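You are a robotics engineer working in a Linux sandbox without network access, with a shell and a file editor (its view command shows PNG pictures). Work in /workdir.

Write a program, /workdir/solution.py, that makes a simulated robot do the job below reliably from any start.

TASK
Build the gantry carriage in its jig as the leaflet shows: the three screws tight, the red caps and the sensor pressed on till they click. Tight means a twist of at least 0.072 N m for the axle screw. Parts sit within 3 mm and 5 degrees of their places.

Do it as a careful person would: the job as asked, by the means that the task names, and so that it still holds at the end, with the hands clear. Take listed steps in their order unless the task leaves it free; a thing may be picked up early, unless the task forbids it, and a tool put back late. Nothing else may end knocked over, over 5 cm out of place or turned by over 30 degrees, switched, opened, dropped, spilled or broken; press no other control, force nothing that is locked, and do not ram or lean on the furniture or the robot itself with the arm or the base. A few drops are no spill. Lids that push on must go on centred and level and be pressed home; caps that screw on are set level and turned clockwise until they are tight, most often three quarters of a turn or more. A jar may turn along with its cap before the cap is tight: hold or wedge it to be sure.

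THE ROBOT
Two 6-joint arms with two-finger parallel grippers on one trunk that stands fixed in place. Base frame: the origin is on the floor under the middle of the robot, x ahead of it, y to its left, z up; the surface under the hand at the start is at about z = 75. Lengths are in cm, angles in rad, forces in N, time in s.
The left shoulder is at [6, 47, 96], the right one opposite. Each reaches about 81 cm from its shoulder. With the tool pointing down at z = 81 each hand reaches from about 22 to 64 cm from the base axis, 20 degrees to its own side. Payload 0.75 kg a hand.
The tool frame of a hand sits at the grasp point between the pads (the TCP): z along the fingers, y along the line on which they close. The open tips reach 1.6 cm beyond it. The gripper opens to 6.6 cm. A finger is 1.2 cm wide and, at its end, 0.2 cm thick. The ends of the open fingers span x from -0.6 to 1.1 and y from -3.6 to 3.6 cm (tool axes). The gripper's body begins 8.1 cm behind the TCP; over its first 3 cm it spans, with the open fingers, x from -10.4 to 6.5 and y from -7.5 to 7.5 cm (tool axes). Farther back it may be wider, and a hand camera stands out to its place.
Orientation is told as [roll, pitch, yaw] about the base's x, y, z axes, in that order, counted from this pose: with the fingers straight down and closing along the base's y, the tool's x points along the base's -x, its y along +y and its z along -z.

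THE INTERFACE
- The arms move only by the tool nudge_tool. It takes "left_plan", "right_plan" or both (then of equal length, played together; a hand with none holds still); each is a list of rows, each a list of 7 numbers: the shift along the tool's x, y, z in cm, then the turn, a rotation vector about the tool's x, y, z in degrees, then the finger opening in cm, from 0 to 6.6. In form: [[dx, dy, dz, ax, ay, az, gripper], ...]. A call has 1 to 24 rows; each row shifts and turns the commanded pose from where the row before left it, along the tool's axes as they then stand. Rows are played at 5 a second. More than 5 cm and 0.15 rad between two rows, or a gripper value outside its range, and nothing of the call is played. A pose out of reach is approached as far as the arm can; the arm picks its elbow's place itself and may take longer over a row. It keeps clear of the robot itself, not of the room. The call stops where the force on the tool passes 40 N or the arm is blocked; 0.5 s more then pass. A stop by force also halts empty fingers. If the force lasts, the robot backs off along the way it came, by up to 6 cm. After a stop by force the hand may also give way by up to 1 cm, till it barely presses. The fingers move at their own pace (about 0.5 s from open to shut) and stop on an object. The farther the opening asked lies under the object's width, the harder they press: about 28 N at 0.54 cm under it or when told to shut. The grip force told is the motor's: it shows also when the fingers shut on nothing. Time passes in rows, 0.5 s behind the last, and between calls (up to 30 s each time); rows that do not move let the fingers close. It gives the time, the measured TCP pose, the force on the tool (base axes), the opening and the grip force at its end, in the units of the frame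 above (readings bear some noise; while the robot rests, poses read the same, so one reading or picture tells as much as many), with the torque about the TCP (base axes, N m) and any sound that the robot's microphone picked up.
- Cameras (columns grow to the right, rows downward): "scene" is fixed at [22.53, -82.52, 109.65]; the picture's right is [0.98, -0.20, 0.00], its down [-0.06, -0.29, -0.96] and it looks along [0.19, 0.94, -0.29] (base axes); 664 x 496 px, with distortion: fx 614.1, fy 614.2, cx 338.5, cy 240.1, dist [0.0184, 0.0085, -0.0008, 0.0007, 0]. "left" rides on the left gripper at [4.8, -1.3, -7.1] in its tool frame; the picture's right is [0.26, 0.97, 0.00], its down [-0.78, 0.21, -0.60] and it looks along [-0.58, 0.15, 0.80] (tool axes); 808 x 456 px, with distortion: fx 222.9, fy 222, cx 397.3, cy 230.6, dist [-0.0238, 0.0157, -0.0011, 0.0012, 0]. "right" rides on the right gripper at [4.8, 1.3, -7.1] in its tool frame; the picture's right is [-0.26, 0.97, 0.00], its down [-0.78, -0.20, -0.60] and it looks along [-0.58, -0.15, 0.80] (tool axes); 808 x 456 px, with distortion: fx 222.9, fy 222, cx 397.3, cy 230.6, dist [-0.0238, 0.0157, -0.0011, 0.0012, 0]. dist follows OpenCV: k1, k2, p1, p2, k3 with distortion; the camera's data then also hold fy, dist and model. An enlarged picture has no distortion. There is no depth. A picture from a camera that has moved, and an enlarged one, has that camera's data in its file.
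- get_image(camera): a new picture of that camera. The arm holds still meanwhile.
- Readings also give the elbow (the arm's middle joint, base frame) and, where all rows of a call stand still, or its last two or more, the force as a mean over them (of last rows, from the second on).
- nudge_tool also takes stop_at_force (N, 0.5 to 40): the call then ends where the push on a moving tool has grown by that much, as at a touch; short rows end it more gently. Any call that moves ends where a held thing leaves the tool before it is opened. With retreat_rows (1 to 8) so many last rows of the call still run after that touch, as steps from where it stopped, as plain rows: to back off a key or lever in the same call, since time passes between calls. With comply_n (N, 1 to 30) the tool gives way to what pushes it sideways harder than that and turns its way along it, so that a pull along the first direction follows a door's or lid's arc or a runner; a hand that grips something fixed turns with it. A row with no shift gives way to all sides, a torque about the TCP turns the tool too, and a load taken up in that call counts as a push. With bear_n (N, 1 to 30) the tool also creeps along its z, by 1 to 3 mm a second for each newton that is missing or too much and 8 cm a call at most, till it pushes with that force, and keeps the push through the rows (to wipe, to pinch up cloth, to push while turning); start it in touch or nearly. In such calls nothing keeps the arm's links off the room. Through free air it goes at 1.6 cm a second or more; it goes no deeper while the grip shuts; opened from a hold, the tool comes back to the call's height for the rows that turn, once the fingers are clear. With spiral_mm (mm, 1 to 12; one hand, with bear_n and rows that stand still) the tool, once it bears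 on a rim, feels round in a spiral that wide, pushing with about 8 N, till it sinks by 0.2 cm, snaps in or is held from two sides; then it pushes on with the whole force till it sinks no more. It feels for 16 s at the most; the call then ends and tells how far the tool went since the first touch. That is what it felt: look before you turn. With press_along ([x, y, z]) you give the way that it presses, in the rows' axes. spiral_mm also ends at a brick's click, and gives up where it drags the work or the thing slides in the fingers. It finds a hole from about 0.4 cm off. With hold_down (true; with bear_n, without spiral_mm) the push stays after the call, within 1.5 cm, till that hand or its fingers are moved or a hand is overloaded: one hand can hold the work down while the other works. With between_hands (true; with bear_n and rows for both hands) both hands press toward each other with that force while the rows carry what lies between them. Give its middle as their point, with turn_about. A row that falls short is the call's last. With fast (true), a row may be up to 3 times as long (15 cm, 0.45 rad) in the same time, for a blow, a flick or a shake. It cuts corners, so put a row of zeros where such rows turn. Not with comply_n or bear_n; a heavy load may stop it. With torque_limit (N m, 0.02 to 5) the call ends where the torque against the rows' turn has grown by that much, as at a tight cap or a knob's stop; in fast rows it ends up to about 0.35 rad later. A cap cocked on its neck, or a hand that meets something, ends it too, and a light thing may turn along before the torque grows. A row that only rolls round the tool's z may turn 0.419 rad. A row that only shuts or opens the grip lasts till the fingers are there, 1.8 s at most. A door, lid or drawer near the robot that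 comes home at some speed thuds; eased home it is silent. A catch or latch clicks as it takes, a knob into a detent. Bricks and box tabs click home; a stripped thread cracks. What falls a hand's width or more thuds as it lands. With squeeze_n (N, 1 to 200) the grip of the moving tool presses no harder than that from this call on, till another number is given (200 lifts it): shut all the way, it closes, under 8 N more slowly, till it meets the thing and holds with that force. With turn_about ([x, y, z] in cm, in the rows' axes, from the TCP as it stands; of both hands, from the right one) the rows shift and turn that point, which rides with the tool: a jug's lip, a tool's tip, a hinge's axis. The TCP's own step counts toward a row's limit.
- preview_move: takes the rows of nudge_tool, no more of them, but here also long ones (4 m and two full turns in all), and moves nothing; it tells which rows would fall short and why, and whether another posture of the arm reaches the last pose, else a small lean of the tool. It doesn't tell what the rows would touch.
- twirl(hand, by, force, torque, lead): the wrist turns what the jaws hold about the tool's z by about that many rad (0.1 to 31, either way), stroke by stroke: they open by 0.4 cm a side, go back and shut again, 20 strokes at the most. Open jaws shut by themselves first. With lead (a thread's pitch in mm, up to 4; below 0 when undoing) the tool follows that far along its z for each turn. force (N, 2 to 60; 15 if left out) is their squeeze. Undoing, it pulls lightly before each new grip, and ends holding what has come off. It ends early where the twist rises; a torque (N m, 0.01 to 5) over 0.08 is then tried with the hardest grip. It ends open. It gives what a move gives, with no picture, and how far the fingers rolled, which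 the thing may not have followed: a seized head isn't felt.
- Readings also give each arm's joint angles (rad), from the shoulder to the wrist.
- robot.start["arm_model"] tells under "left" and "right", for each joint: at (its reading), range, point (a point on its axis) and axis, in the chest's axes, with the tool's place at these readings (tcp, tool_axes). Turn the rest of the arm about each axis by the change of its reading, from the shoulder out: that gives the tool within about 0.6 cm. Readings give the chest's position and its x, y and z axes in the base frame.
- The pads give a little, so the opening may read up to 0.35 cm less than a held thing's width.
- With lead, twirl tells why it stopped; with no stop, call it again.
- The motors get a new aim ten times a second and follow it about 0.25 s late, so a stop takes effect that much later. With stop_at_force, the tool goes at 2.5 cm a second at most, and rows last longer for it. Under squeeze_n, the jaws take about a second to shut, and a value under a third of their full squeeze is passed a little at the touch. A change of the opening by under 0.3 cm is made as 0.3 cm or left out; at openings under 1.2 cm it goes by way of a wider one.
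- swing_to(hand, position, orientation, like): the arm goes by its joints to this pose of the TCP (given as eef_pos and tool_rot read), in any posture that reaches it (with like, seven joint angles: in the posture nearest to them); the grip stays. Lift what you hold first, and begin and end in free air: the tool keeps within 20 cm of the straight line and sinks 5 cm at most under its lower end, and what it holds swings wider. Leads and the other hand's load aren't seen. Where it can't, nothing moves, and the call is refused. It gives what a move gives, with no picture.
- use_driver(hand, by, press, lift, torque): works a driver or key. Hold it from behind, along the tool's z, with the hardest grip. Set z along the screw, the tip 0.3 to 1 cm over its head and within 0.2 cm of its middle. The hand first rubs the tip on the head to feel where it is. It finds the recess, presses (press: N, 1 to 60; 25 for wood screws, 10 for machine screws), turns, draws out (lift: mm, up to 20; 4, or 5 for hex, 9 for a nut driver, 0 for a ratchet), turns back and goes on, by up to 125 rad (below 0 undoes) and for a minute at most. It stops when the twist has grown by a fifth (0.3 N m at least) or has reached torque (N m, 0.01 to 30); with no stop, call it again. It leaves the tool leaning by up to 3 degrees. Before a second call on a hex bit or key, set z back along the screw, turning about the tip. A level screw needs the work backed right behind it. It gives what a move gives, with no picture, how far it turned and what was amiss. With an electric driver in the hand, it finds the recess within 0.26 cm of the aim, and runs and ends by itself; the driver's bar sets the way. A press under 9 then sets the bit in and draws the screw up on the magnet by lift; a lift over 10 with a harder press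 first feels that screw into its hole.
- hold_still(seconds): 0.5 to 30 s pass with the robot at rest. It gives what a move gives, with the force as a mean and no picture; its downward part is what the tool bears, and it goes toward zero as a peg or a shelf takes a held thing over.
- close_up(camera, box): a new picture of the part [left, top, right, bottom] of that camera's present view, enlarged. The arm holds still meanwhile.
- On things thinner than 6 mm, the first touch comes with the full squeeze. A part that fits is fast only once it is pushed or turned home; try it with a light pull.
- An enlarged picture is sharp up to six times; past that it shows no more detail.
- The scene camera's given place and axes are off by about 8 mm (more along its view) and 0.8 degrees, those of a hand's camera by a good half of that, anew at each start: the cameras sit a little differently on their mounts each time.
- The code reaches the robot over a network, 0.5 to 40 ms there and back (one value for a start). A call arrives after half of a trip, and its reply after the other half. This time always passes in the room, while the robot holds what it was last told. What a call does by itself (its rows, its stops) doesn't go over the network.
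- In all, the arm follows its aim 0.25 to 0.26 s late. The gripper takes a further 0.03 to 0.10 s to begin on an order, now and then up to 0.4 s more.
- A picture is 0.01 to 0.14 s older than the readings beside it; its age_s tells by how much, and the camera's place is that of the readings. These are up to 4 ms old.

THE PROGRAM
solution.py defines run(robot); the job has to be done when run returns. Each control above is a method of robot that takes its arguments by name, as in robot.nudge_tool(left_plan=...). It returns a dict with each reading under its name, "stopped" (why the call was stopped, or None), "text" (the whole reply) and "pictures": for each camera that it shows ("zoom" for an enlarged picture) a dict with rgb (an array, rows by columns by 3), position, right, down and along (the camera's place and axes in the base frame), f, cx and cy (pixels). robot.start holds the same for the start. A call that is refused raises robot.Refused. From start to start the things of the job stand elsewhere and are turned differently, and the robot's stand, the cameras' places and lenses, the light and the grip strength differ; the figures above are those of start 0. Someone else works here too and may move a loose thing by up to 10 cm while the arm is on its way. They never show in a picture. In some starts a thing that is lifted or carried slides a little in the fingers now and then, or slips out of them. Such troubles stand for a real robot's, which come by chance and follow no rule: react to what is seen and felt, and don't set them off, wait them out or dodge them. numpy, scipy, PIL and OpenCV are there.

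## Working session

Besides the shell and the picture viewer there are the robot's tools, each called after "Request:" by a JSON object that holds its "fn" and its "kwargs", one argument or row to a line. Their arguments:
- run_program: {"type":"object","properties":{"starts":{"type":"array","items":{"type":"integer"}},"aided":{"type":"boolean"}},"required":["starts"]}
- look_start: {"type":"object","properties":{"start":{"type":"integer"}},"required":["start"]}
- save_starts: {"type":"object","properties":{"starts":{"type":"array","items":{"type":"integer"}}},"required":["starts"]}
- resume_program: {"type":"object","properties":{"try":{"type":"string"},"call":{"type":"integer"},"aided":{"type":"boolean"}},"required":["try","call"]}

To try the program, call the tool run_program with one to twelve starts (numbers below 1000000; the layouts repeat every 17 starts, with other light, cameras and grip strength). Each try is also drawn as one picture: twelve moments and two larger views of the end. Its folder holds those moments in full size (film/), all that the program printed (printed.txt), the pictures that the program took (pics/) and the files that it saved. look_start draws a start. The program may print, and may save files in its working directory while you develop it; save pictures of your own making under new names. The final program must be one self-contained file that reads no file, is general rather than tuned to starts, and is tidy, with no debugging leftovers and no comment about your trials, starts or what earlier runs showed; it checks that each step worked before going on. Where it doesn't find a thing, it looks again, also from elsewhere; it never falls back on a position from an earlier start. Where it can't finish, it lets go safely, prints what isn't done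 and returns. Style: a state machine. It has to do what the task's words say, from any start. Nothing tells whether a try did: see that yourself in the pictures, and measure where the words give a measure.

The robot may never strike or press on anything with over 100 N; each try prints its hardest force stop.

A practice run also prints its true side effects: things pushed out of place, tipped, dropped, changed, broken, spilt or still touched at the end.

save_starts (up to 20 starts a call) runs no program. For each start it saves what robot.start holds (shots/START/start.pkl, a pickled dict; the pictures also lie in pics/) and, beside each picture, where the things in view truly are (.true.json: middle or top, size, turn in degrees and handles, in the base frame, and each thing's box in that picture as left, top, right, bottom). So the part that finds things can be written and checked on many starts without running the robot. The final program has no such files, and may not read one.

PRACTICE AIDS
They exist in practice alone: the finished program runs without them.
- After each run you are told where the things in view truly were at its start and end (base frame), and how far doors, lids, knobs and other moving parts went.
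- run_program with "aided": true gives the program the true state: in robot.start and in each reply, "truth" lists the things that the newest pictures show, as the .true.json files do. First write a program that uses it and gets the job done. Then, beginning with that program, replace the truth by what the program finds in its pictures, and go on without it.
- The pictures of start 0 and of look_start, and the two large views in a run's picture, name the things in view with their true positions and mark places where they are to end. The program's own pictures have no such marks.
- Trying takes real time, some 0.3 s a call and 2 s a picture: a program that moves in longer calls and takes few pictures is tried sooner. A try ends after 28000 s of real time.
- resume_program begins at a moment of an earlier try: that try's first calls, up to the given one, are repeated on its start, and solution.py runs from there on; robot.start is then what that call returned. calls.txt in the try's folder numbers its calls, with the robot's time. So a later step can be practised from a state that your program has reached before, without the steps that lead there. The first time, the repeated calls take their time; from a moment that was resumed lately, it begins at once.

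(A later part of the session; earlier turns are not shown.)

```bash
cd /workdir; cat dev/src/00* dev/src/10* dev/src/20* dev/src/25*
```

```text
"""Builds the gantry carriage in its jig, step by step as the leaflet shows.

The hands first survey the bench and calibrate themselves on the jig. Every part then goes through
one state machine: find it, plan a grasp, pick it, fit it and inspect the result. Parts that lie
the wrong way up or out of the fitting hand's reach are set down once more on the way.
Lengths are in cm, angles in rad, forces in N. A pose is a 4 x 4 matrix.
"""
import itertools
from dataclasses import dataclass, field
from enum import Enum, auto
from functools import cached_property

import cv2
import numpy as np
from scipy import ndimage
from scipy.optimize import least_squares, minimize
from scipy.spatial import ConvexHull
from scipy.spatial.transform import Rotation

deg = np.radians
norm = np.linalg.norm
UP = np.array([0.0, 0.0, 1.0])
BENCH_TOP = 75.0


class Trouble(Exception):
    """A step did not work out; the state machine decides what to try next."""


# ------------------------------------------------------------------------------------------ poses

def turn(axis, angle):
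    """Pose that turns about coordinate axis 0, 1 or 2; an array of angles gives an array of poses."""
    angle = np.asarray(angle, float)
    pose = np.tile(np.eye(4), angle.shape + (1, 1))
    i, j = (axis + 1) % 3, (axis + 2) % 3
    pose[..., i, i] = pose[..., j, j] = np.cos(angle)
    pose[..., j, i] = np.sin(angle)
    pose[..., i, j] = -np.sin(angle)
    return pose


def shift(offset):
    offset = np.asarray(offset, float)
    pose = np.tile(np.eye(4), offset.shape[:-1] + (1, 1))
    pose[..., :3, 3] = offset
    return pose


def origin(pose):
    return pose[..., :3, 3]


def moved_to(pose, point):
    return shift(point - origin(pose)) @ pose


def lifted(pose, height):
    return shift(np.multiply.outer(height, UP)) @ pose


def invert(pose):
    return np.linalg.inv(pose)


def apply(pose, points):
    """Points carried by a pose; with an array of poses, a row of points for each."""
    points = np.asarray(points, float)
    carried = points @ np.swapaxes(pose[..., :3, :3], -1, -2)
    return carried + (origin(pose) if points.ndim == 1 else origin(pose)[..., None, :])


def from_twist(twist):
    """Pose from a rotation vector followed by a shift."""
    pose = shift(twist[3:])
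    pose[:3, :3] = Rotation.from_rotvec(twist[:3]).as_matrix()
    return pose


def to_twist(pose):
    return np.concatenate([Rotation.from_matrix(pose[..., :3, :3]).as_rotvec(), origin(pose)], -1)


def heading(vector):
    return np.arctan2(vector[..., 1], vector[..., 0])


def angle_between(a, b):
    return np.arctan2(norm(np.cross(a, b), axis=-1), (a * b).sum(-1))


def spread(angles, lengths):
    """Standard deviations of a twist: three angles in degrees and three lengths."""
    return np.r_[deg(np.broadcast_to(angles, 3)), np.broadcast_to(lengths, 3)]


def pointing(yaw, pitch=0.0, roll=0.0):
    """Tool attitude: fingers down, swung forward by pitch about the closing line, turned by yaw."""
    return turn(2, yaw) @ turn(0, roll) @ turn(1, np.pi - np.asarray(pitch))


# ------------------------------------------------------------------------------------- kinematics

class Linkage:
    """The six joints of one arm. The side is +1 for the left arm and -1 for the right."""
    UPPER, CRANK, FORE, HAND = np.hypot(30.0, 6.0), np.arctan2(6.0, 30.0), 30.0, 19.97
    LOWEST = np.array([-1.2, -1.5, 0.62, -2.0, 0.33, -2.88])
    HIGHEST = np.array([1.6, 1.16, 2.75, 2.0, 2.08, 2.88])

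    def __init__(self, side):
        self.sign = -side
        self.shoulder = np.array([6.0, 47.0 * side, 96.0])

    def frames(self, q):
        """The frame behind each joint, then that of the tool."""
        q = np.moveaxis(np.asarray(q), -1, 0)
        waist = shift(self.shoulder) @ turn(2, self.sign * q[0])
        upper = waist @ turn(1, q[1])
        fore = upper @ shift([6.0, 0.0, 30.0]) @ turn(1, q[2])
        wrist = fore @ shift(self.FORE * UP) @ turn(2, self.sign * q[3])
        bent = wrist @ turn(1, q[4])
        rolled = bent @ turn(2, self.sign * q[5])
        return waist, upper, fore, wrist, bent, rolled, rolled @ shift(self.HAND * UP)

    def pose(self, q):
        return self.frames(q)[-1]

    def steps(self, postures):
        """The twists from each posture's tool pose to the next, in the tool's axes."""
        poses = self.pose(postures)
        return to_twist(invert(poses[:-1]) @ poses[1:])

    def jacobian(self, q, point):
        """How the joints turn the tool (rows 0 to 2) and move a point riding on it (rows 3 to 5)."""
        frames = self.frames(q)[:6]
        axes = np.array([f[:3, k] * (self.sign if k == 2 else 1) for f, k in zip(frames, (2, 1, 1, 2, 1, 2))])
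        return np.vstack([axes.T, np.cross(axes, point - origin(np.array(frames))).T])

    def solve(self, pose):
        """Joint angles for a pose, or NaN where the arm is too short."""
        wrist = origin(pose) - self.HAND * pose[..., :3, 2] - self.shoulder
        cosine = ((wrist ** 2).sum(-1) - self.UPPER ** 2 - self.FORE ** 2) / (2 * self.UPPER * self.FORE)
        bend = np.arccos(np.where(abs(cosine) < 1, cosine, np.nan))
        lean = (np.arctan2(norm(wrist[..., :2], axis=-1), wrist[..., 2])
                - np.arctan2(self.FORE * np.sin(bend), self.UPPER + self.FORE * np.cos(bend)))
        rest = turn(1, -lean - bend) @ turn(2, -heading(wrist)) @ pose
        return np.stack([self.sign * heading(wrist), lean - self.CRANK, bend + self.CRANK,
                         self.sign * heading(rest[..., :3, 2]), np.arccos(np.clip(rest[..., 2, 2], -1, 1)),
                         self.sign * np.arctan2(rest[..., 2, 1], -rest[..., 2, 0])], -1)

    def strain(self, q):
        """How awkward a posture is: small when easy, infinite when out of range."""
        margin = np.minimum(q - self.LOWEST, self.HIGHEST - q)
        with np.errstate(invalid='ignore'):
            inside = (margin > 0).all(-1)
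        tight = np.clip(1 - margin / [0.2, 0.1, 0.5, 1.2, 0.3, 0.15], 0, None) ** 2 @ [1, 1, 2.5, 2, 1, 0.5]
        return np.where(inside, tight + 0.05 * q[..., 5] ** 2, np.inf)

    def load(self, q):
        """Rough torque of the arm's own weight about each joint, in N m."""
        elbow, wrist, tool = (origin(self.frames(q)[k]) for k in (2, 3, 6))
        torque = np.zeros(6)
        for point, weight, joints in (((self.shoulder + elbow) / 2, 8, 2), ((elbow + wrist) / 2, 8, 3),
                                      (0.6 * wrist + 0.4 * tool, 9, 6)):
            torque[:joints] -= weight * self.jacobian(q, point)[5, :joints] / 100
        return torque


# ----------------------------------------------------------------------------------------- shapes

# Colour step from the outside to the inside of an edge; 'any' takes a step of whatever colour.
EDGE_COLOURS = dict(purple=(0, -0.9, 0.9), warm=(0.7, 0, -0.7), red=(0.8, -0.8, 0), blue=(0, -0.8, 0.8),
                    light=(0.35, 0.35, 0.35), dark=(-0.35, -0.35, -0.35), any=(0, 0, 0))


def circle(radius, z, centre=(0, 0), corners=32):
    a = np.arange(corners) * 2 * np.pi / corners
    return np.c_[centre[0] + radius * np.cos(a), centre[1] + radius * np.sin(a), np.full(corners, z)]


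def oblong(length, width, z, radius=0.0, centre=(0, 0)):
    arc = np.linspace(0, np.pi / 2, 5 if radius else 1)
    corners = [np.c_[sx * (length / 2 - radius) + radius * np.cos(arc + k * np.pi / 2),
                     sy * (width / 2 - radius) + radius * np.sin(arc + k * np.pi / 2)]
               for k, (sx, sy) in enumerate(((1, 1), (-1, 1), (-1, -1), (1, -1)))]
    return np.c_[np.vstack(corners) + centre, np.full(4 * len(arc), z)]


def lathe(profile, centre=(0, 0), corners=32):
    return np.vstack([circle(radius, z, centre, corners) for radius, z in profile])


def slab(length, width, bottom, top, radius=0.0, bevel=0.0, centre=(0, 0)):
    levels = ((bevel, bottom), (0, bottom + bevel), (0, top - bevel), (bevel, top))
    return np.unique(np.vstack([oblong(length - 2 * inset, width - 2 * inset, z, max(radius - inset, 0), centre)
                                for inset, z in levels]), axis=0)


class Shape:
    """Convex solids and flat outlines on them, each with the colour step that shows at its edges."""

    def __init__(self, solids, outlines=()):
        self.solids = [points for points, _ in solids]
        self.points = np.vstack(self.solids)
        self.planes, edges = [], []
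        for points, colour in solids:
            hull = ConvexHull(points)
            self.planes.append(np.unique(hull.equations.round(5), axis=0))
            normals = hull.equations[:, :3]
            for face, k in itertools.product(range(len(normals) if colour else 0), range(3)):
                other = hull.neighbors[face, k]
                if other > face and normals[face] @ normals[other] < 0.99999:
                    ends = points[np.delete(hull.simplices[face], k)]
                    edges.append([*ends, normals[face], normals[other], normals[face] + normals[other],
                                  EDGE_COLOURS[colour]])
        for points, colour in outlines:
            following = np.roll(points, -1, 0)
            normal = np.cross(points, following).sum(0)
            normal /= norm(normal)
            edges += [[a, b, normal, np.zeros(3), np.cross(b - a, normal), EDGE_COLOURS[colour]]
                      for a, b in zip(points, following)]
        edges = np.array(edges, float).reshape(-1, 6, 3).transpose(1, 0, 2)
        self.start, self.end, self.face, self.other_face, self.outward, self.colour = edges

    def hides(self, eye, points, margin=-0.015):
        """Which of the points lie behind one of the solids, grown by the margin."""
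        hidden = np.zeros(len(points), bool)
        for planes in self.planes:
            slope = (points - eye) @ planes[:, :3].T
            crossing = (margin - planes[:, :3] @ eye - planes[:, 3]) / np.where(abs(slope) < 1e-9, 1e-9, slope)
            enter, leave = np.where(slope < 0, crossing, 0).max(1), np.where(slope >= 0, crossing, 9).min(1)
            hidden |= (enter < leave) & (enter < 1 - 0.12 / norm(points - eye, axis=1))
        return hidden

    def visible_edges(self, eye, gap):
        """Edge points an angle apart as seen from the eye, with their direction, outward side and colour."""
        sight = eye - (self.start + self.end) / 2
        distance = norm(sight, axis=1)
        grazing = 0.12 * distance * ~self.other_face.any(1)
        shown = np.flatnonzero(((self.face * sight).sum(1) > grazing) != ((self.other_face * sight).sum(1) > 0))
        along = self.end - self.start
        lengths = (norm(np.cross(along, sight), axis=1) / distance ** 2)[shown]
        marks = np.arange(gap / 2, lengths.sum(), gap)
        k = np.searchsorted(np.cumsum(lengths), marks)
        edge = shown[k]
        points = self.end[edge] - ((np.cumsum(lengths)[k] - marks) / lengths[k])[:, None] * along[edge]
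        keep = ~self.hides(eye, points)
        return points[keep], along[edge][keep], self.outward[edge][keep], self.colour[edge][keep]


# The jig's frame lies on the bench under its middle, with x towards the pair of posts.
POSTS = ((3.6, 4.2), (3.6, -4.2), (-3.6, 0.0))
BASE_TOP, POST_TOP = 1.3, 4.7
PINS, STUD = ((-2.0, 3.8), (-2.0, -3.8)), (3.8, 0.0)
PLATE_TOP, PIN_FOOT, PIN_TOP, STUD_TOP = 0.6, 0.8, 3.1, 1.3

JIG = Shape([(slab(14.4, 16.4, 0, 0.57, 0.6, 0.04), 'dark'), (slab(11, 13, 0.57, BASE_TOP, 0.75, 0.05), None)]
            + [(slab(*size, 0.57, 1.2, 0, 0.1, (sx * x, sy * y)), 'warm')
               for size, x, y in (((0.8, 2.0), 5.93, 4.7), ((2.0, 0.8), 3.7, 6.93)) for sx in (1, -1) for sy in (1, -1)]
            + [(lathe([(0.5, BASE_TOP), (0.5, POST_TOP - 0.1), (0.4, POST_TOP)], post), 'any') for post in POSTS],
            [(oblong(11, 13, BASE_TOP, 0.75), 'purple'), (oblong(1.1, 4.4, BASE_TOP + 0.01, 0, (0.6, 0)), 'light')])

ROUND_SPACER_SHAPE = Shape([(lathe([(0.75, 0), (0.8, 0.05), (0.8, 0.95), (0.75, 1)]), None)],
                     [(circle(0.8, 0.955), 'light'), (circle(0.52, 0.92), 'dark')])
HEX_SPACER_SHAPE = Shape([(lathe([(0.92, 0), (0.98, 0.05), (0.98, 0.95), (0.92, 1)], corners=6), None)],
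                         [(circle(0.98, 0.955, corners=6), 'warm'), (circle(0.6, 0.92, corners=6), 'dark')])
WHEEL_SHAPE = Shape([(lathe([(1.61, 0), (1.95, 0.3), (1.95, 0.8), (1.61, 1.1)]), 'light')],
              [(circle(1.15, 1.1), 'dark'), (circle(0.73, 1.1), 'light')])
PLATE_SHAPE = Shape([(slab(10.4, 12.4, 0, PLATE_TOP, 0.7, 0.04), None),
               (slab(2.4, 3.6, 0.5, 2.6, 0.25, 0.1, (0.2, 0)), 'dark'), (slab(0.7, 1.3, 0.55, STUD_TOP, 0, 0.08, STUD), 'warm')]
              + [(lathe(profile, pin), 'any') for pin in PINS for profile in (
                  [(0.4, PIN_FOOT), (0.4, PIN_TOP - 0.12), (0.28, PIN_TOP)], [(0.6, PLATE_TOP), (0.6, PIN_FOOT)])],
              [(oblong(10.3, 12.3, PLATE_TOP, 0.65), 'light')] + [(circle(0.35, PLATE_TOP, post), 'any') for post in POSTS])
SCREW_SHAPE = Shape([(lathe([(0.18, 0), (0.25, 0.07), (0.25, 1.2)], corners=16), 'any'),
               (lathe([(0.45, 1.2), (0.45, 1.44), (0.41, 1.54), (0.33, 1.6)], corners=16), 'any')],
              [(circle(0.26, 1.6), 'any')])
SCREW_RINGS = lathe([(0.18, 0), (0.24, 0.07), (0.24, 1.2), (0.45, 1.2), (0.45, 1.44), (0.41, 1.54), (0.33, 1.595),
                     (0.26, 1.6), (0.01, 1.6)], corners=16).reshape(-1, 16, 3)
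SCREW_FACETS = np.stack([SCREW_RINGS[:-1], np.roll(SCREW_RINGS[:-1], -1, 1), np.roll(SCREW_RINGS[1:], -1, 1),
                         SCREW_RINGS[1:]], 2).reshape(-1, 4, 3)
IDLER_SHAPE = Shape([(lathe([(1.2, 0), (1.2, 0.1), (1.05, 0.2)]), 'blue'), (lathe([(1.05, 0.2), (1.05, 1.2)]), None),
               (lathe([(1.05, 1.2), (1.2, 1.3), (1.2, 1.4)]), 'blue')], [(circle(0.5, 1.4), 'dark')])
CAP_SHAPE = Shape([(lathe([(0.67, 0), (0.7, 0.03), (0.7, 0.98), (0.58, 1.1)]), 'red')])
SENSOR_SHAPE = Shape([(slab(1.6, 2.8, 0, 1.04, 0, 0.05), 'dark')]
               + [(slab(1.6, 0.95, 1.0, 2.2, 0, 0.06, (0, y)), 'dark') for y in (0.92, -0.92)],
               [(circle(0.14, 2.22, (0, y), 12), 'red') for y in (0.92, -0.92)])

TIP = np.array([0.38, 0.0, 1.65])  # middle between the ends of the fingers, in the tool frame
TIP_HALF_WIDTH = 0.49


def finger_section(depth, opening):
    """Corners of one finger's cross-section, so far behind its end."""
    taper = min(depth, 7.5)
    xs = (TIP[0] - TIP_HALF_WIDTH - 0.36 * taper, TIP[0] + TIP_HALF_WIDTH + 0.2 * taper)
    ys = (opening / 2 + 0.097 * taper, opening / 2 + min(0.16 + 0.447 * depth, 3.0))
    return np.array([(x, y, TIP[2] - depth) for x in xs for y in ys])


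def fingers(opening, length=9.5):
    finger = np.vstack([finger_section(min(depth, length), opening) for depth in (0, 6.4, 9.5)])
    return Shape([(finger, 'dark'), (finger * [1, -1, 1], 'dark')])


# ------------------------------------------------------------------------------------------ parts

@dataclass
class Grasp:
    """A pose of the tool in a part's frame, the part's width there and what speaks against it."""
    pose: np.ndarray
    width: float
    cost: float


def pinches(centre, width, reach, pitches, yaws=(0,), offsets=(0,)):
    """Grasps whose fingertips go so far beyond a point of the part, from several directions (degrees)."""
    return [Grasp(shift(centre) @ pointing(deg(yaw), deg(pitch)) @ shift([offset, 0, reach] - TIP), width, abs(offset))
            for yaw, pitch, offset in itertools.product(yaws, pitches, offsets)]


@dataclass(eq=False)
class Kind:
    """A sort of part. Its frame lies in the middle of its underside, as it sits in the carriage."""
    name: str
    shape: Shape
    colour: str
    folds: int  # how often it looks the same in a turn about its axis
    grasps: list
    tips: tuple = (0,)  # the ways it is found lying, in degrees about its y axis
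    rests: tuple = (0,)  # the ways it may be set down

    def __post_init__(self):
        self.symmetries = turn(2, np.arange(self.folds) * 2 * np.pi / self.folds)
        self.middle = self.shape.points[:, 2].max() / 2 * UP
        self.radius = norm(self.shape.points - self.middle, axis=1).max()

    def lying(self, place, yaw, tip):
        """Its pose with the middle over a place on the bench."""
        pose = turn(1, deg(tip)) @ shift(-self.middle)
        return shift(place - apply(pose, self.shape.points)[:, 2].min() * UP) @ turn(2, yaw) @ pose


ROUND = 24
LEANS = range(-45, 46, 5)
ROUND_SPACER = Kind('round spacer', ROUND_SPACER_SHAPE, 'grey', ROUND, pinches((0, 0, 0.62), 1.6, 0.27, LEANS))
HEX_SPACER = Kind('hexagon spacer', HEX_SPACER_SHAPE, 'yellow', 6, pinches((0, 0, 0.62), 1.7, 0.27, LEANS))
WHEEL = Kind('guide wheel', WHEEL_SHAPE, 'grey', ROUND, pinches((0, 0, 0.6), 3.9, 0.32, LEANS))
PLATE = Kind('tool plate', PLATE_SHAPE, 'grey', 1, pinches((0.2, 0, 1.7), 3.6, 0.5, LEANS, (0, 180))
             + pinches((0.2, 0, 1.7), 2.4, 0.5, LEANS, (90, 270)))
SCREW = Kind('axle screw', SCREW_SHAPE, 'grey', ROUND,
             pinches((0, 0, 1.34), 0.9, 0.22, range(-110, 111, 5), offsets=(-0.16, 0, 0.16)), (79.5, 115), (79.5,))
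IDLER = Kind('belt idler', IDLER_SHAPE, 'blue', ROUND, pinches((0, 0, 0.9), 2.4, 0.4, LEANS))
CAP = Kind('idler cap', CAP_SHAPE, 'red', ROUND, pinches((0, 0, 0.7), 1.4, 0.3, LEANS))
SENSOR = Kind('home sensor', SENSOR_SHAPE, 'black', 2, pinches((0, 0, 1.2), 2.8, 0.35, range(-120, 121, 10))
              + [Grasp(shift([0, y, 1.1]) @ turn(1, deg(side)) @ grasp.pose, 2.2, 0.5) for y in (-0.85, 0.85)
                 for side in (-90, 90) for grasp in pinches((0, 0, 0), 2.2, 0.3, LEANS, (90, 270))], (90, 0), (90, 0))
KINDS = (ROUND_SPACER, HEX_SPACER, WHEEL, PLATE, SCREW, IDLER, CAP, SENSOR)


@dataclass(eq=False)
class Part:
    kind: Kind
    pose: np.ndarray
    fitted: bool = False

    @property
    def middle(self):
        return apply(self.pose, self.kind.middle)

cat: 'dev/src/00*': No such file or directory
```

```bash
cd /workdir; cat dev/src/30* dev/src/40*
```

```text
# --------------------------------------------------------------------------------------- pictures

@dataclass
class Match:
    """Where a shape was found in a picture, the share of its edges that showed, and the fit's covariance."""
    pose: np.ndarray
    score: float
    covariance: np.ndarray = None


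class Picture:
    """A picture of a hand's camera, placed in the room by that hand's present calibration."""

    def __init__(self, hand, data):
        self.hand, self.joints, self.opening = hand, hand.joints, hand.opening
        self.data = data
        self.rgb = cv2.GaussianBlur(data['rgb'].astype(np.float32), (0, 0), 0.8)
        self.size = np.array(self.rgb.shape[1::-1])
        self.focal = np.array([data['f'], data.get('fy', data['f'])], float)
        self.centre = np.array([data['cx'], data['cy']], float)
        self.distortion = np.array(data.get('dist', np.zeros(5)), float)
        self.calibration = None

    @property
    def tool(self):
        if self.calibration is not self.hand.calibration:
            self.calibration = self.hand.calibration
            self.tool_pose = self.hand.true_pose(self.joints)
        return self.tool_pose

    @property
    def camera(self):
        return self.tool @ self.hand.mount()

    def pixels(self, points):
        local = apply(invert(self.camera), points)
        x, y = np.moveaxis(local[..., :2] / np.maximum(local[..., 2:], 0.01), -1, 0)
        k1, k2, p1, p2, _ = self.distortion
        r2 = np.minimum(x * x + y * y, 6)
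        gain = 1 + k1 * r2 + k2 * r2 * r2
        return np.stack([x * gain + 2 * p1 * x * y + p2 * (r2 + 2 * x * x),
                         y * gain + 2 * p2 * x * y + p1 * (r2 + 2 * y * y)], -1) * self.focal + self.centre

    def on_level(self, pixels, z):
        """Where the rays of these pixels meet the level z."""
        lens = np.array([[self.focal[0], 0, self.centre[0]], [0, self.focal[1], self.centre[1]], [0, 0, 1]])
        flat = cv2.undistortPoints(np.asarray(pixels, float).reshape(-1, 1, 2), lens, self.distortion)[:, 0]
        rays = np.c_[flat, np.ones(len(flat))] @ self.camera[:3, :3].T
        eye = origin(self.camera)
        return eye + rays * ((z - eye[2]) / np.minimum(rays[:, 2], -1e-3))[:, None]

    def contains(self, pixels, border=4):
        return ((pixels >= border) & (pixels < self.size - border)).all(-1)

    def sample(self, image, pixels):
        return cv2.remap(image, pixels.astype(np.float32), None, cv2.INTER_LINEAR, borderMode=cv2.BORDER_REPLICATE)

    def screens(self, margin=0.15):
        """The hand's own fingers, as things that hide edges."""
        return [(fingers(self.opening), self.tool, margin)]

    def silhouette(self, things, grow=0):
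        """The mask of these shapes, each given with its pose."""
        mask = np.zeros(self.rgb.shape[:2], np.uint8)
        for shape, pose, *_ in things:
            for solid in shape.solids:
                corners = self.pixels(apply(pose, solid))
                if self.contains(corners, -200).any():
                    cv2.fillConvexPoly(mask, cv2.convexHull(np.clip(corners, -2e4, 2e4).round().astype(np.int32)), 1)
        return cv2.dilate(mask, np.ones((2 * grow + 1,) * 2, np.uint8)) > 0

    @cached_property
    def tint(self):
        """Red and blue against green, as logarithms."""
        logs = np.log(self.rgb + 6)
        return logs[..., [0, 2]] - logs[..., [1]]

    @cached_property
    def strangeness(self):
        """How far each pixel is from showing the green mat: above 1 it shows something else."""
        green = (self.tint[..., 0] < -0.25) & (abs(self.tint[..., 1] + 0.25) < 0.25)
        if green.sum() < 500:
            return np.full(green.shape, 2, np.float32)
        return np.maximum(norm(self.tint - np.median(self.tint[green], 0), axis=2) / 0.2,
                          0.3 * np.median(self.rgb[green, 1]) / (self.rgb[..., 1] + 1))

    def blobs(self, level, known):
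        """The things on the mat outside the known mask, each with its outline on the bench and its colour's name."""
        mask = cv2.morphologyEx((self.strangeness > 1).astype(np.uint8), cv2.MORPH_CLOSE, np.ones((3, 3))) & ~known
        _, labels, boxes, _ = cv2.connectedComponentsWithStats(mask)
        for label, (left, top, width, height, area) in enumerate(boxes[1:], 1):
            if area >= 6 and self.contains(np.array([[left, top], [left + width, top + height]]), 2).all():
                rows, columns = np.nonzero(labels[top:top + height, left:left + width] == label)
                outline = cv2.convexHull(np.c_[columns + left, rows + top].astype(np.int32))[:, 0]
                yield self.on_level(outline, level), self.colour_name(self.rgb[rows + top, columns + left])

    def colour_name(self, colours):
        red, green, blue = colours.mean(0)
        tests = dict(red=red > 1.4 * green, blue=blue > 1.6 * red and blue > 1.15 * green, yellow=red > 1.3 * blue,
                     black=np.percentile(colours, 75) < 0.45 * np.median(self.rgb[self.strangeness < 1, 1]), grey=True)
        return next(name for name, passed in tests.items() if passed)

    def edge_points(self, shape, pose, screens):
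        """Visible edge points of a shape, with their pixels, outward normals in the picture and colours."""
        eye = origin(self.camera)
        points, along, outward, colours = shape.visible_edges(apply(invert(pose), eye), 4 / self.focal[0])
        pixels = self.pixels(apply(pose, points))
        keep = self.contains(pixels)
        for screen, where, margin in screens:
            keep[keep] = ~screen.hides(apply(invert(where), eye), apply(invert(where) @ pose, points[keep]), margin)
        along, outward = (self.pixels(apply(pose, points + 1e-3 * d)) - pixels for d in (along, outward))
        normals = along[:, ::-1] * [1, -1] / (norm(along, axis=1)[:, None] + 1e-12)
        normals *= np.sign((normals * outward).sum(1))[:, None]
        return points[keep], pixels[keep], normals[keep], colours[keep]

    def edge_strength(self, pixels, normals, colours, reach):
        """The fitting colour step along each normal, from -reach to +reach pixels."""
        offsets = np.arange(-reach - 1, reach + 2)
        profile = self.sample(self.rgb, pixels[:, None] + offsets[:, None] * normals[:, None])
        step = (profile[:, :-2] - profile[:, 2:]) / 2
        return np.where(colours.any(1)[:, None], (step * colours[:, None]).sum(2), norm(step, axis=2) / 2)

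    def nearest_edges(self, pixels, normals, colours, reach):
        """The pixel of the best edge along each normal, and how far it can be trusted."""
        strength = self.edge_strength(pixels, normals, colours, reach)
        offsets = np.arange(1 - reach, reach)
        before, at, after = strength[:, :-2], strength[:, 1:-1], strength[:, 2:]
        peaks = np.maximum(at, 0) * ((at >= before) & (at > after))
        best = np.arange(len(pixels)), (np.sqrt(peaks) * np.exp(-0.8 * (offsets / reach) ** 2)).argmax(1)
        fine = 0.5 * (before - after)[best] / np.minimum((before - 2 * at + after)[best], -1e-6)
        offset = offsets[best[1]] + np.clip(fine, -0.5, 0.5)
        return pixels + offset[:, None] * normals, np.clip((peaks[best] - 2) / 6, 0, 1)

    def best_slide(self, pixels, normals, colours, slide):
        """The shift of all edge points together, up to so many pixels, that meets most edges."""
        reach = int(1.5 * slide) + 1
        strength = np.sqrt(np.maximum(self.edge_strength(pixels, normals, colours, reach), 0))
        strength = cv2.blur(strength.astype(np.float32), (5, 1))
        steps = np.arange(-slide, slide + 1, max(1, slide // 15))
        shifts = np.stack(np.meshgrid(steps, steps), -1).reshape(-1, 2)
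        votes = strength[np.arange(len(pixels)), (shifts @ normals.T).round().astype(int) + reach].mean(1)
        return shifts[votes.argmax()], votes.max()

    def match(self, shape, guess, sigma, screens=(), pivot=None, reach=12, slide=0):
        """Fits a shape to the edges. Sigma tells how far the guess may be off, in the pivot's frame."""
        pivot = guess if pivot is None else pivot
        inside, prior = invert(pivot) @ guess, np.diag(sigma ** -2.0)
        twist, pose = np.zeros(6), guess

        def step(points, normals, misses, weights):
            local = apply(from_twist(twist) @ inside, points)
            moves = [np.cross(axis, local - twist[3:]) for axis in np.eye(3)] + [0 * local + axis for axis in np.eye(3)]
            pixels = self.pixels(apply(pivot, local + 1e-4 * np.array([0 * local] + moves)))
            slopes = 1e4 * ((pixels[1:] - pixels[0]) * normals).sum(2)
            covariance = invert((slopes * weights) @ slopes.T + prior)
            return covariance @ (slopes @ (weights * misses) - prior @ twist), covariance

        for span in [0] * bool(slide) + [max(round(reach * k), 3) for k in (1, 1, 0.67, 0.5, 0.33, 0, 0)]:
            points, pixels, normals, colours = self.edge_points(shape, pose, screens)
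            if len(points) < 10:
                return Match(guess, 0.0)
            if span:
                targets, trust = self.nearest_edges(pixels, normals, colours, span)
            else:
                targets, trust = pixels + self.best_slide(pixels, normals, colours, slide)[0], 1
            for width in (1.2 * span, 0.8 * span, 0.55 * span) if span else (None,):
                misses = ((targets - self.pixels(apply(pose, points))) * normals).sum(1)
                weights = 0.15 if width is None else np.maximum(1 - (misses / width) ** 2, 0) ** 2 * (3 / width) ** 2
                change, covariance = step(points, normals, misses, trust * weights * min(1, 60 / len(points)))
                twist = twist + change
                pose = pivot @ from_twist(twist) @ inside
        tolerance = 1 + 0.01 * self.focal[0] / norm(origin(pose) - origin(self.camera))
        return Match(pose, float(((abs(misses) < tolerance) & (trust > 0.2)).mean()), covariance)

    def best_match(self, shape, guesses, sigma, **options):
        return max((self.match(shape, guess, sigma, **options) for guess in guesses), key=lambda match: match.score)

    def match_screw(self, guesses, screens=()):
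        """Fits a screw that lies on the mat. It mirrors the mat, save where it throws the view upward."""
        middle = self.pixels(apply(guesses[0], SCREW.middle))
        scale = 25 * norm(origin(guesses[0]) - origin(self.camera)) / self.focal[0]  # window pixels per pixel
        window = middle + (np.stack(np.meshgrid(np.arange(100), np.arange(100)), -1) - 50) / scale
        shown = 1 - self.sample(self.silhouette(screens, 3).astype(np.float32), window)
        seen = cv2.GaussianBlur(self.sample(np.clip(self.strangeness - 0.5, 0, 1), window), (0, 0), 1.2) * shown
        normals = np.cross(SCREW_FACETS[:, 2] - SCREW_FACETS[:, 0], SCREW_FACETS[:, 3] - SCREW_FACETS[:, 1])
        normals /= norm(normals, axis=1)[:, None]
        recess = SCREW_FACETS[:, :, 2].min(1) > 1.599

        def difference(pose):
            view = SCREW.middle - apply(invert(pose), origin(self.camera))
            facing = normals @ view / norm(view)
            rising = (view / norm(view) - 2 * facing[:, None] * normals) @ pose[2, :3]
            shade = np.where(recess, 1, np.clip(0.5 + 2 * rising, 0, 1))
            corners = (16 * (100 + 2 * scale * (self.pixels(apply(pose, SCREW_FACETS)) - middle))).astype(np.int32)
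            drawn = np.zeros((200, 200), np.float32)
            for k in np.flatnonzero(facing < 0)[::1 if view[2] < 0 else -1]:
                cv2.fillConvexPoly(drawn, corners[k], float(shade[k]), cv2.LINE_8, 4)
            drawn = cv2.GaussianBlur(drawn, (0, 0), 2.4)[::2, ::2] * shown
            return ((drawn - seen) ** 2).sum() / ((drawn ** 2).sum() + (seen ** 2).sum() + 1e-6)

        def moved(guess, move):
            pivot = shift(apply(guess, SCREW.middle))
            return pivot @ shift([move[0], move[1], 0]) @ turn(2, move[2]) @ invert(pivot) @ guess

        matches = []
        for guess in sorted(guesses, key=difference)[:3]:
            fit = minimize(lambda move: difference(moved(guess, move)), np.zeros(3), method='Nelder-Mead',
                           options=dict(initial_simplex=0.2 * np.eye(4, 3), xatol=0.005, fatol=0.001))
            matches.append(Match(moved(guess, fit.x), 1 - 1.5 * fit.fun))
        return max(matches, key=lambda match: match.score)


# ------------------------------------------------------------------------------------------ hands

class Friction:
    """Learns where each joint comes to rest beside its aim: a drift, a sag under load and a dead band."""
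    SCATTER = 1e-3 * np.array([2, 2.5, 3, 3, 3.5, 4])

    def __init__(self):
        self.state = 1e-3 * np.array([np.zeros(6), [0, 2.6, 1.6, 1, 1, 0], [6, 16, 8, 2.5, 2, 6]]).T
        self.variance = np.array([np.diag(1e-6 * np.array([4, 0.5, band ** 2])) for band in (2, 5, 3, 1, 1, 2)])

    @staticmethod
    def causes(load, direction):
        return np.c_[np.ones(6), load, -direction]

    def offset(self, load, direction):
        return (self.state * self.causes(load, direction)).sum(1)

    def learn(self, load, direction, miss, travel):
        self.variance[:, 0, 0] += 2e-7 + 1e-5 * min(travel, 1)
        for j, causes in enumerate(self.causes(load, direction)):
            if direction[j]:
                gain = self.variance[j] @ causes / (causes @ self.variance[j] @ causes + self.SCATTER[j] ** 2)
                self.state[j] += gain * np.clip(miss[j], -0.008, 0.008)
                self.variance[j] -= np.outer(gain, causes @ self.variance[j])


class Hand:
    """One arm with its gripper and camera. Its poses are true ones: the readings, corrected by a calibration."""
    OPEN = 6.6
    COMPLIANCE = 1 / np.array([80, 205, 270, 60, 70, 30])  # rad per N m
    # Joint offsets, sag of the joints per N m of load, and the twist of the camera on its mount.
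    CALIBRATION_SPREAD = np.r_[np.full(6, deg(2.0)), [1e-5, 2e-3, 2e-3, 4e-3, 4e-3, 1e-5], spread(0.5, 0.4)]

    def __init__(self, robot, name):
        self.robot, self.name = robot, name
        self.side = 1 if name == 'left' else -1
        self.arm = Linkage(self.side)
        self.calibration = np.zeros(18)
        self.friction = Friction()
        self.lens = robot.start['pictures'][name]
        self.nominal_mount = from_twist(np.r_[Rotation.from_matrix(
            [[0.2557 * self.side, -0.7755, -0.5772], [0.9667, 0.2051 * self.side, 0.1527 * self.side],
             [0.0, -0.5971, 0.8022]]).as_rotvec(), 4.8, -1.28 * self.side, -7.15])
        self.grip, self.aim, self.sounds = self.OPEN, None, []
        self.read(robot.start)

    def read(self, reply):
        pose = shift(reply[self.name + '_eef_pos'])
        pose[:3, :3] = Rotation.from_euler('xyz', reply[self.name + '_tool_rot']).as_matrix()
        self.joints = self.arm.solve(pose @ pointing(0))
        self.opening = reply[self.name + '_width']
        self.force = np.array(reply.get(self.name + '_mean force', reply[self.name + '_contact_force']))
        self.reply = reply

    def correction(self, joints, calibration=None):
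        calibration = self.calibration if calibration is None else calibration
        return calibration[:6] + calibration[6:12] * self.arm.load(joints)

    def true_pose(self, joints):
        return self.arm.pose(joints + self.correction(joints))

    def mount(self, calibration=None):
        return self.nominal_mount @ from_twist((self.calibration if calibration is None else calibration)[12:])

    @property
    def posture(self):
        return self.joints + self.correction(self.joints)

    @property
    def pose(self):
        return self.arm.pose(self.posture)

    def anchor(self, rise=0.0):
        """Gives the arm an absolute aim at its present place, so that later rows start from a known pose."""
        pose = lifted(self.arm.pose(self.resting_aim()), rise)
        self.aim = self.arm.solve(pose)
        angles = Rotation.from_matrix((pose @ pointing(0))[:3, :3]).as_euler('xyz')
        self.read(self.robot.swing_to(hand=self.name, position=origin(pose).tolist(), orientation=angles.tolist(),
                                      like=np.insert(self.aim, 2, 0).tolist()))

    def play(self, aims, stride=4.0, **options):
        """Sends the arm through these joint aims."""
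        passed = [self.aim]
        for aim in aims:
            steps = self.arm.steps(np.linspace(passed[-1], aim, 21))
            count = 1 + int(20 * max(norm(steps[:, :3], axis=1).max() / 0.14, norm(steps[:, 3:], axis=1).max() / stride))
            passed += list(np.linspace(passed[-1], aim, count + 1)[1:])
        rows = [[*step[3:].tolist(), *np.degrees(step[:3]).tolist(), float(self.grip)]
                for step in self.arm.steps(np.array(passed))]
        for first in range(0, len(rows), 24):
            self.read(self.robot.nudge_tool(**{self.name + '_plan': rows[first:first + 24]}, **options))
            if self.reply['stopped'] or 'out of reach' in self.reply['text']:
                reason = self.reply['stopped'] or 'it fell short'
                self.anchor(0.5)
                raise Trouble(f'the {self.name} arm was stopped: {reason}')
        self.aim = passed[-1]

    def follow(self, postures, push=None, stride=3.5):
        """Goes through true postures, leading each joint by its friction. In touch, give the downward push."""
        aims, first, last, direction = [], self.joints, self.joints, np.zeros(6)
        for posture in postures:
            joints = posture - self.correction(posture - self.correction(posture))
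            moves = abs(joints - last) > 2e-4
            direction = np.where(moves, np.sign(joints - last), direction)
            load = self.arm.load(joints)
            pushing = -(push or 0) * self.arm.jacobian(joints, origin(self.arm.pose(joints)))[5] / 100
            lead = self.COMPLIANCE * pushing - self.friction.offset(load, direction)
            if not aims and abs(joints - last).max() > 0.03:
                aims.append(last + lead)
            aims.append(joints + lead)
            last = np.where(moves, joints, last)
        self.play(aims, stride)
        if push is None:
            self.friction.learn(load, direction, self.joints - joints, norm(joints - first))

    def miss(self, goal, point):
        """The turn and the shift, in base axes, that take a point of the tool to where the goal pose has it."""
        pose = self.pose
        return np.r_[to_twist(goal @ invert(pose))[:3], apply(goal, point) - apply(pose, point)]

    def posture_near(self, goal, point):
        """A posture close to a nearby goal that leaves the sticky big joints alone where the wrist can do."""
        posture, tolerance = self.posture, spread(1.0, (0.04, 0.04, 0.1))
        slopes = self.arm.jacobian(posture, apply(self.pose, point)) / tolerance[:, None]
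        wanted = self.miss(goal, point) / tolerance
        options = []
        for big in itertools.product((False, True), repeat=3):
            used = np.array(big + (True,) * 3)
            change = np.zeros(6)
            change[used] = np.linalg.lstsq(slopes[:, used], wanted, rcond=None)[0]
            options.append((((slopes @ change - wanted) ** 2).sum() + np.dot(big, (0.3, 0.6, 0.4)), posture + change))
        return min(options, key=lambda option: option[0])[1]

    def step_towards(self, goal, point=TIP, push=None):
        self.follow([self.posture_near(goal, point)], push)
        print('      step', 10 * self.miss(goal, point)[3:], np.degrees(self.miss(goal, point)[:3]), push, self.force)  # DEV

    def wobble_towards(self, goal, point, radius, rows=12):
        """Goes to a nearby goal with the wrist circling, which lets a part find its way. Tells how far short it stays."""
        postures = np.linspace(self.posture, self.posture_near(goal, point), rows + 1)[1:]
        phases = np.arange(rows - 1) * 2 * np.pi / 5
        postures[:-1, 3:5] += np.c_[np.cos(phases) / np.sin(self.joints[4]), np.sin(phases)] * radius / self.arm.HAND
        self.follow(postures, push=0)
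        print('      wobble', 10 * self.miss(goal, point)[3:], np.degrees(self.miss(goal, point)[:3]), self.force)  # DEV
        return -self.miss(goal, point)[5]

    def settle(self, goal, point=TIP, across=0.04, height=0.1, tries=6, push=None):
        """Brings a point of the tool to where the goal pose has it, within these tolerances if it can."""
        for _ in range(tries):
            if (abs(self.miss(goal, point)) < spread(1.2, (across, across, height))).all():
                return
            self.step_towards(goal, point, push)

    def rise(self, height):
        """Goes straight up, as far as the arm allows."""
        postures = self.arm.solve(lifted(self.pose, np.linspace(0, height, 5)[1:]))
        self.follow(postures[np.isfinite(postures).all(1)], push=0)

    def resting_aim(self):
        """The middle of each joint's dead band, where it does not creep."""
        return self.joints - self.friction.offset(self.arm.load(self.joints), np.zeros(6))

    def rest(self):
        self.play([self.resting_aim()])

    def set_fingers(self, opening, **options):
        self.grip = opening
        self.play([self.aim], **options)

    def look(self):
        return Picture(self, self.robot.get_image(camera=self.name)['pictures'][self.name])

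    def zoom(self, points):
        """An enlarged picture that holds these points."""
        wide = Picture(self, self.lens)
        pixels = np.clip(wide.pixels(np.reshape(points, (-1, 3))), 0, wide.size)
        half = wide.size * np.clip((np.ptp(pixels, axis=0) / wide.size).max() / 2, 1 / 12, 1 / 2)
        middle = np.clip((pixels.min(0) + pixels.max(0)) / 2, half, wide.size - half)
        box = np.r_[middle - half, middle + half].round().astype(int).tolist()
        return Picture(self, self.robot.close_up(camera=self.name, box=box)['pictures']['zoom'])
```

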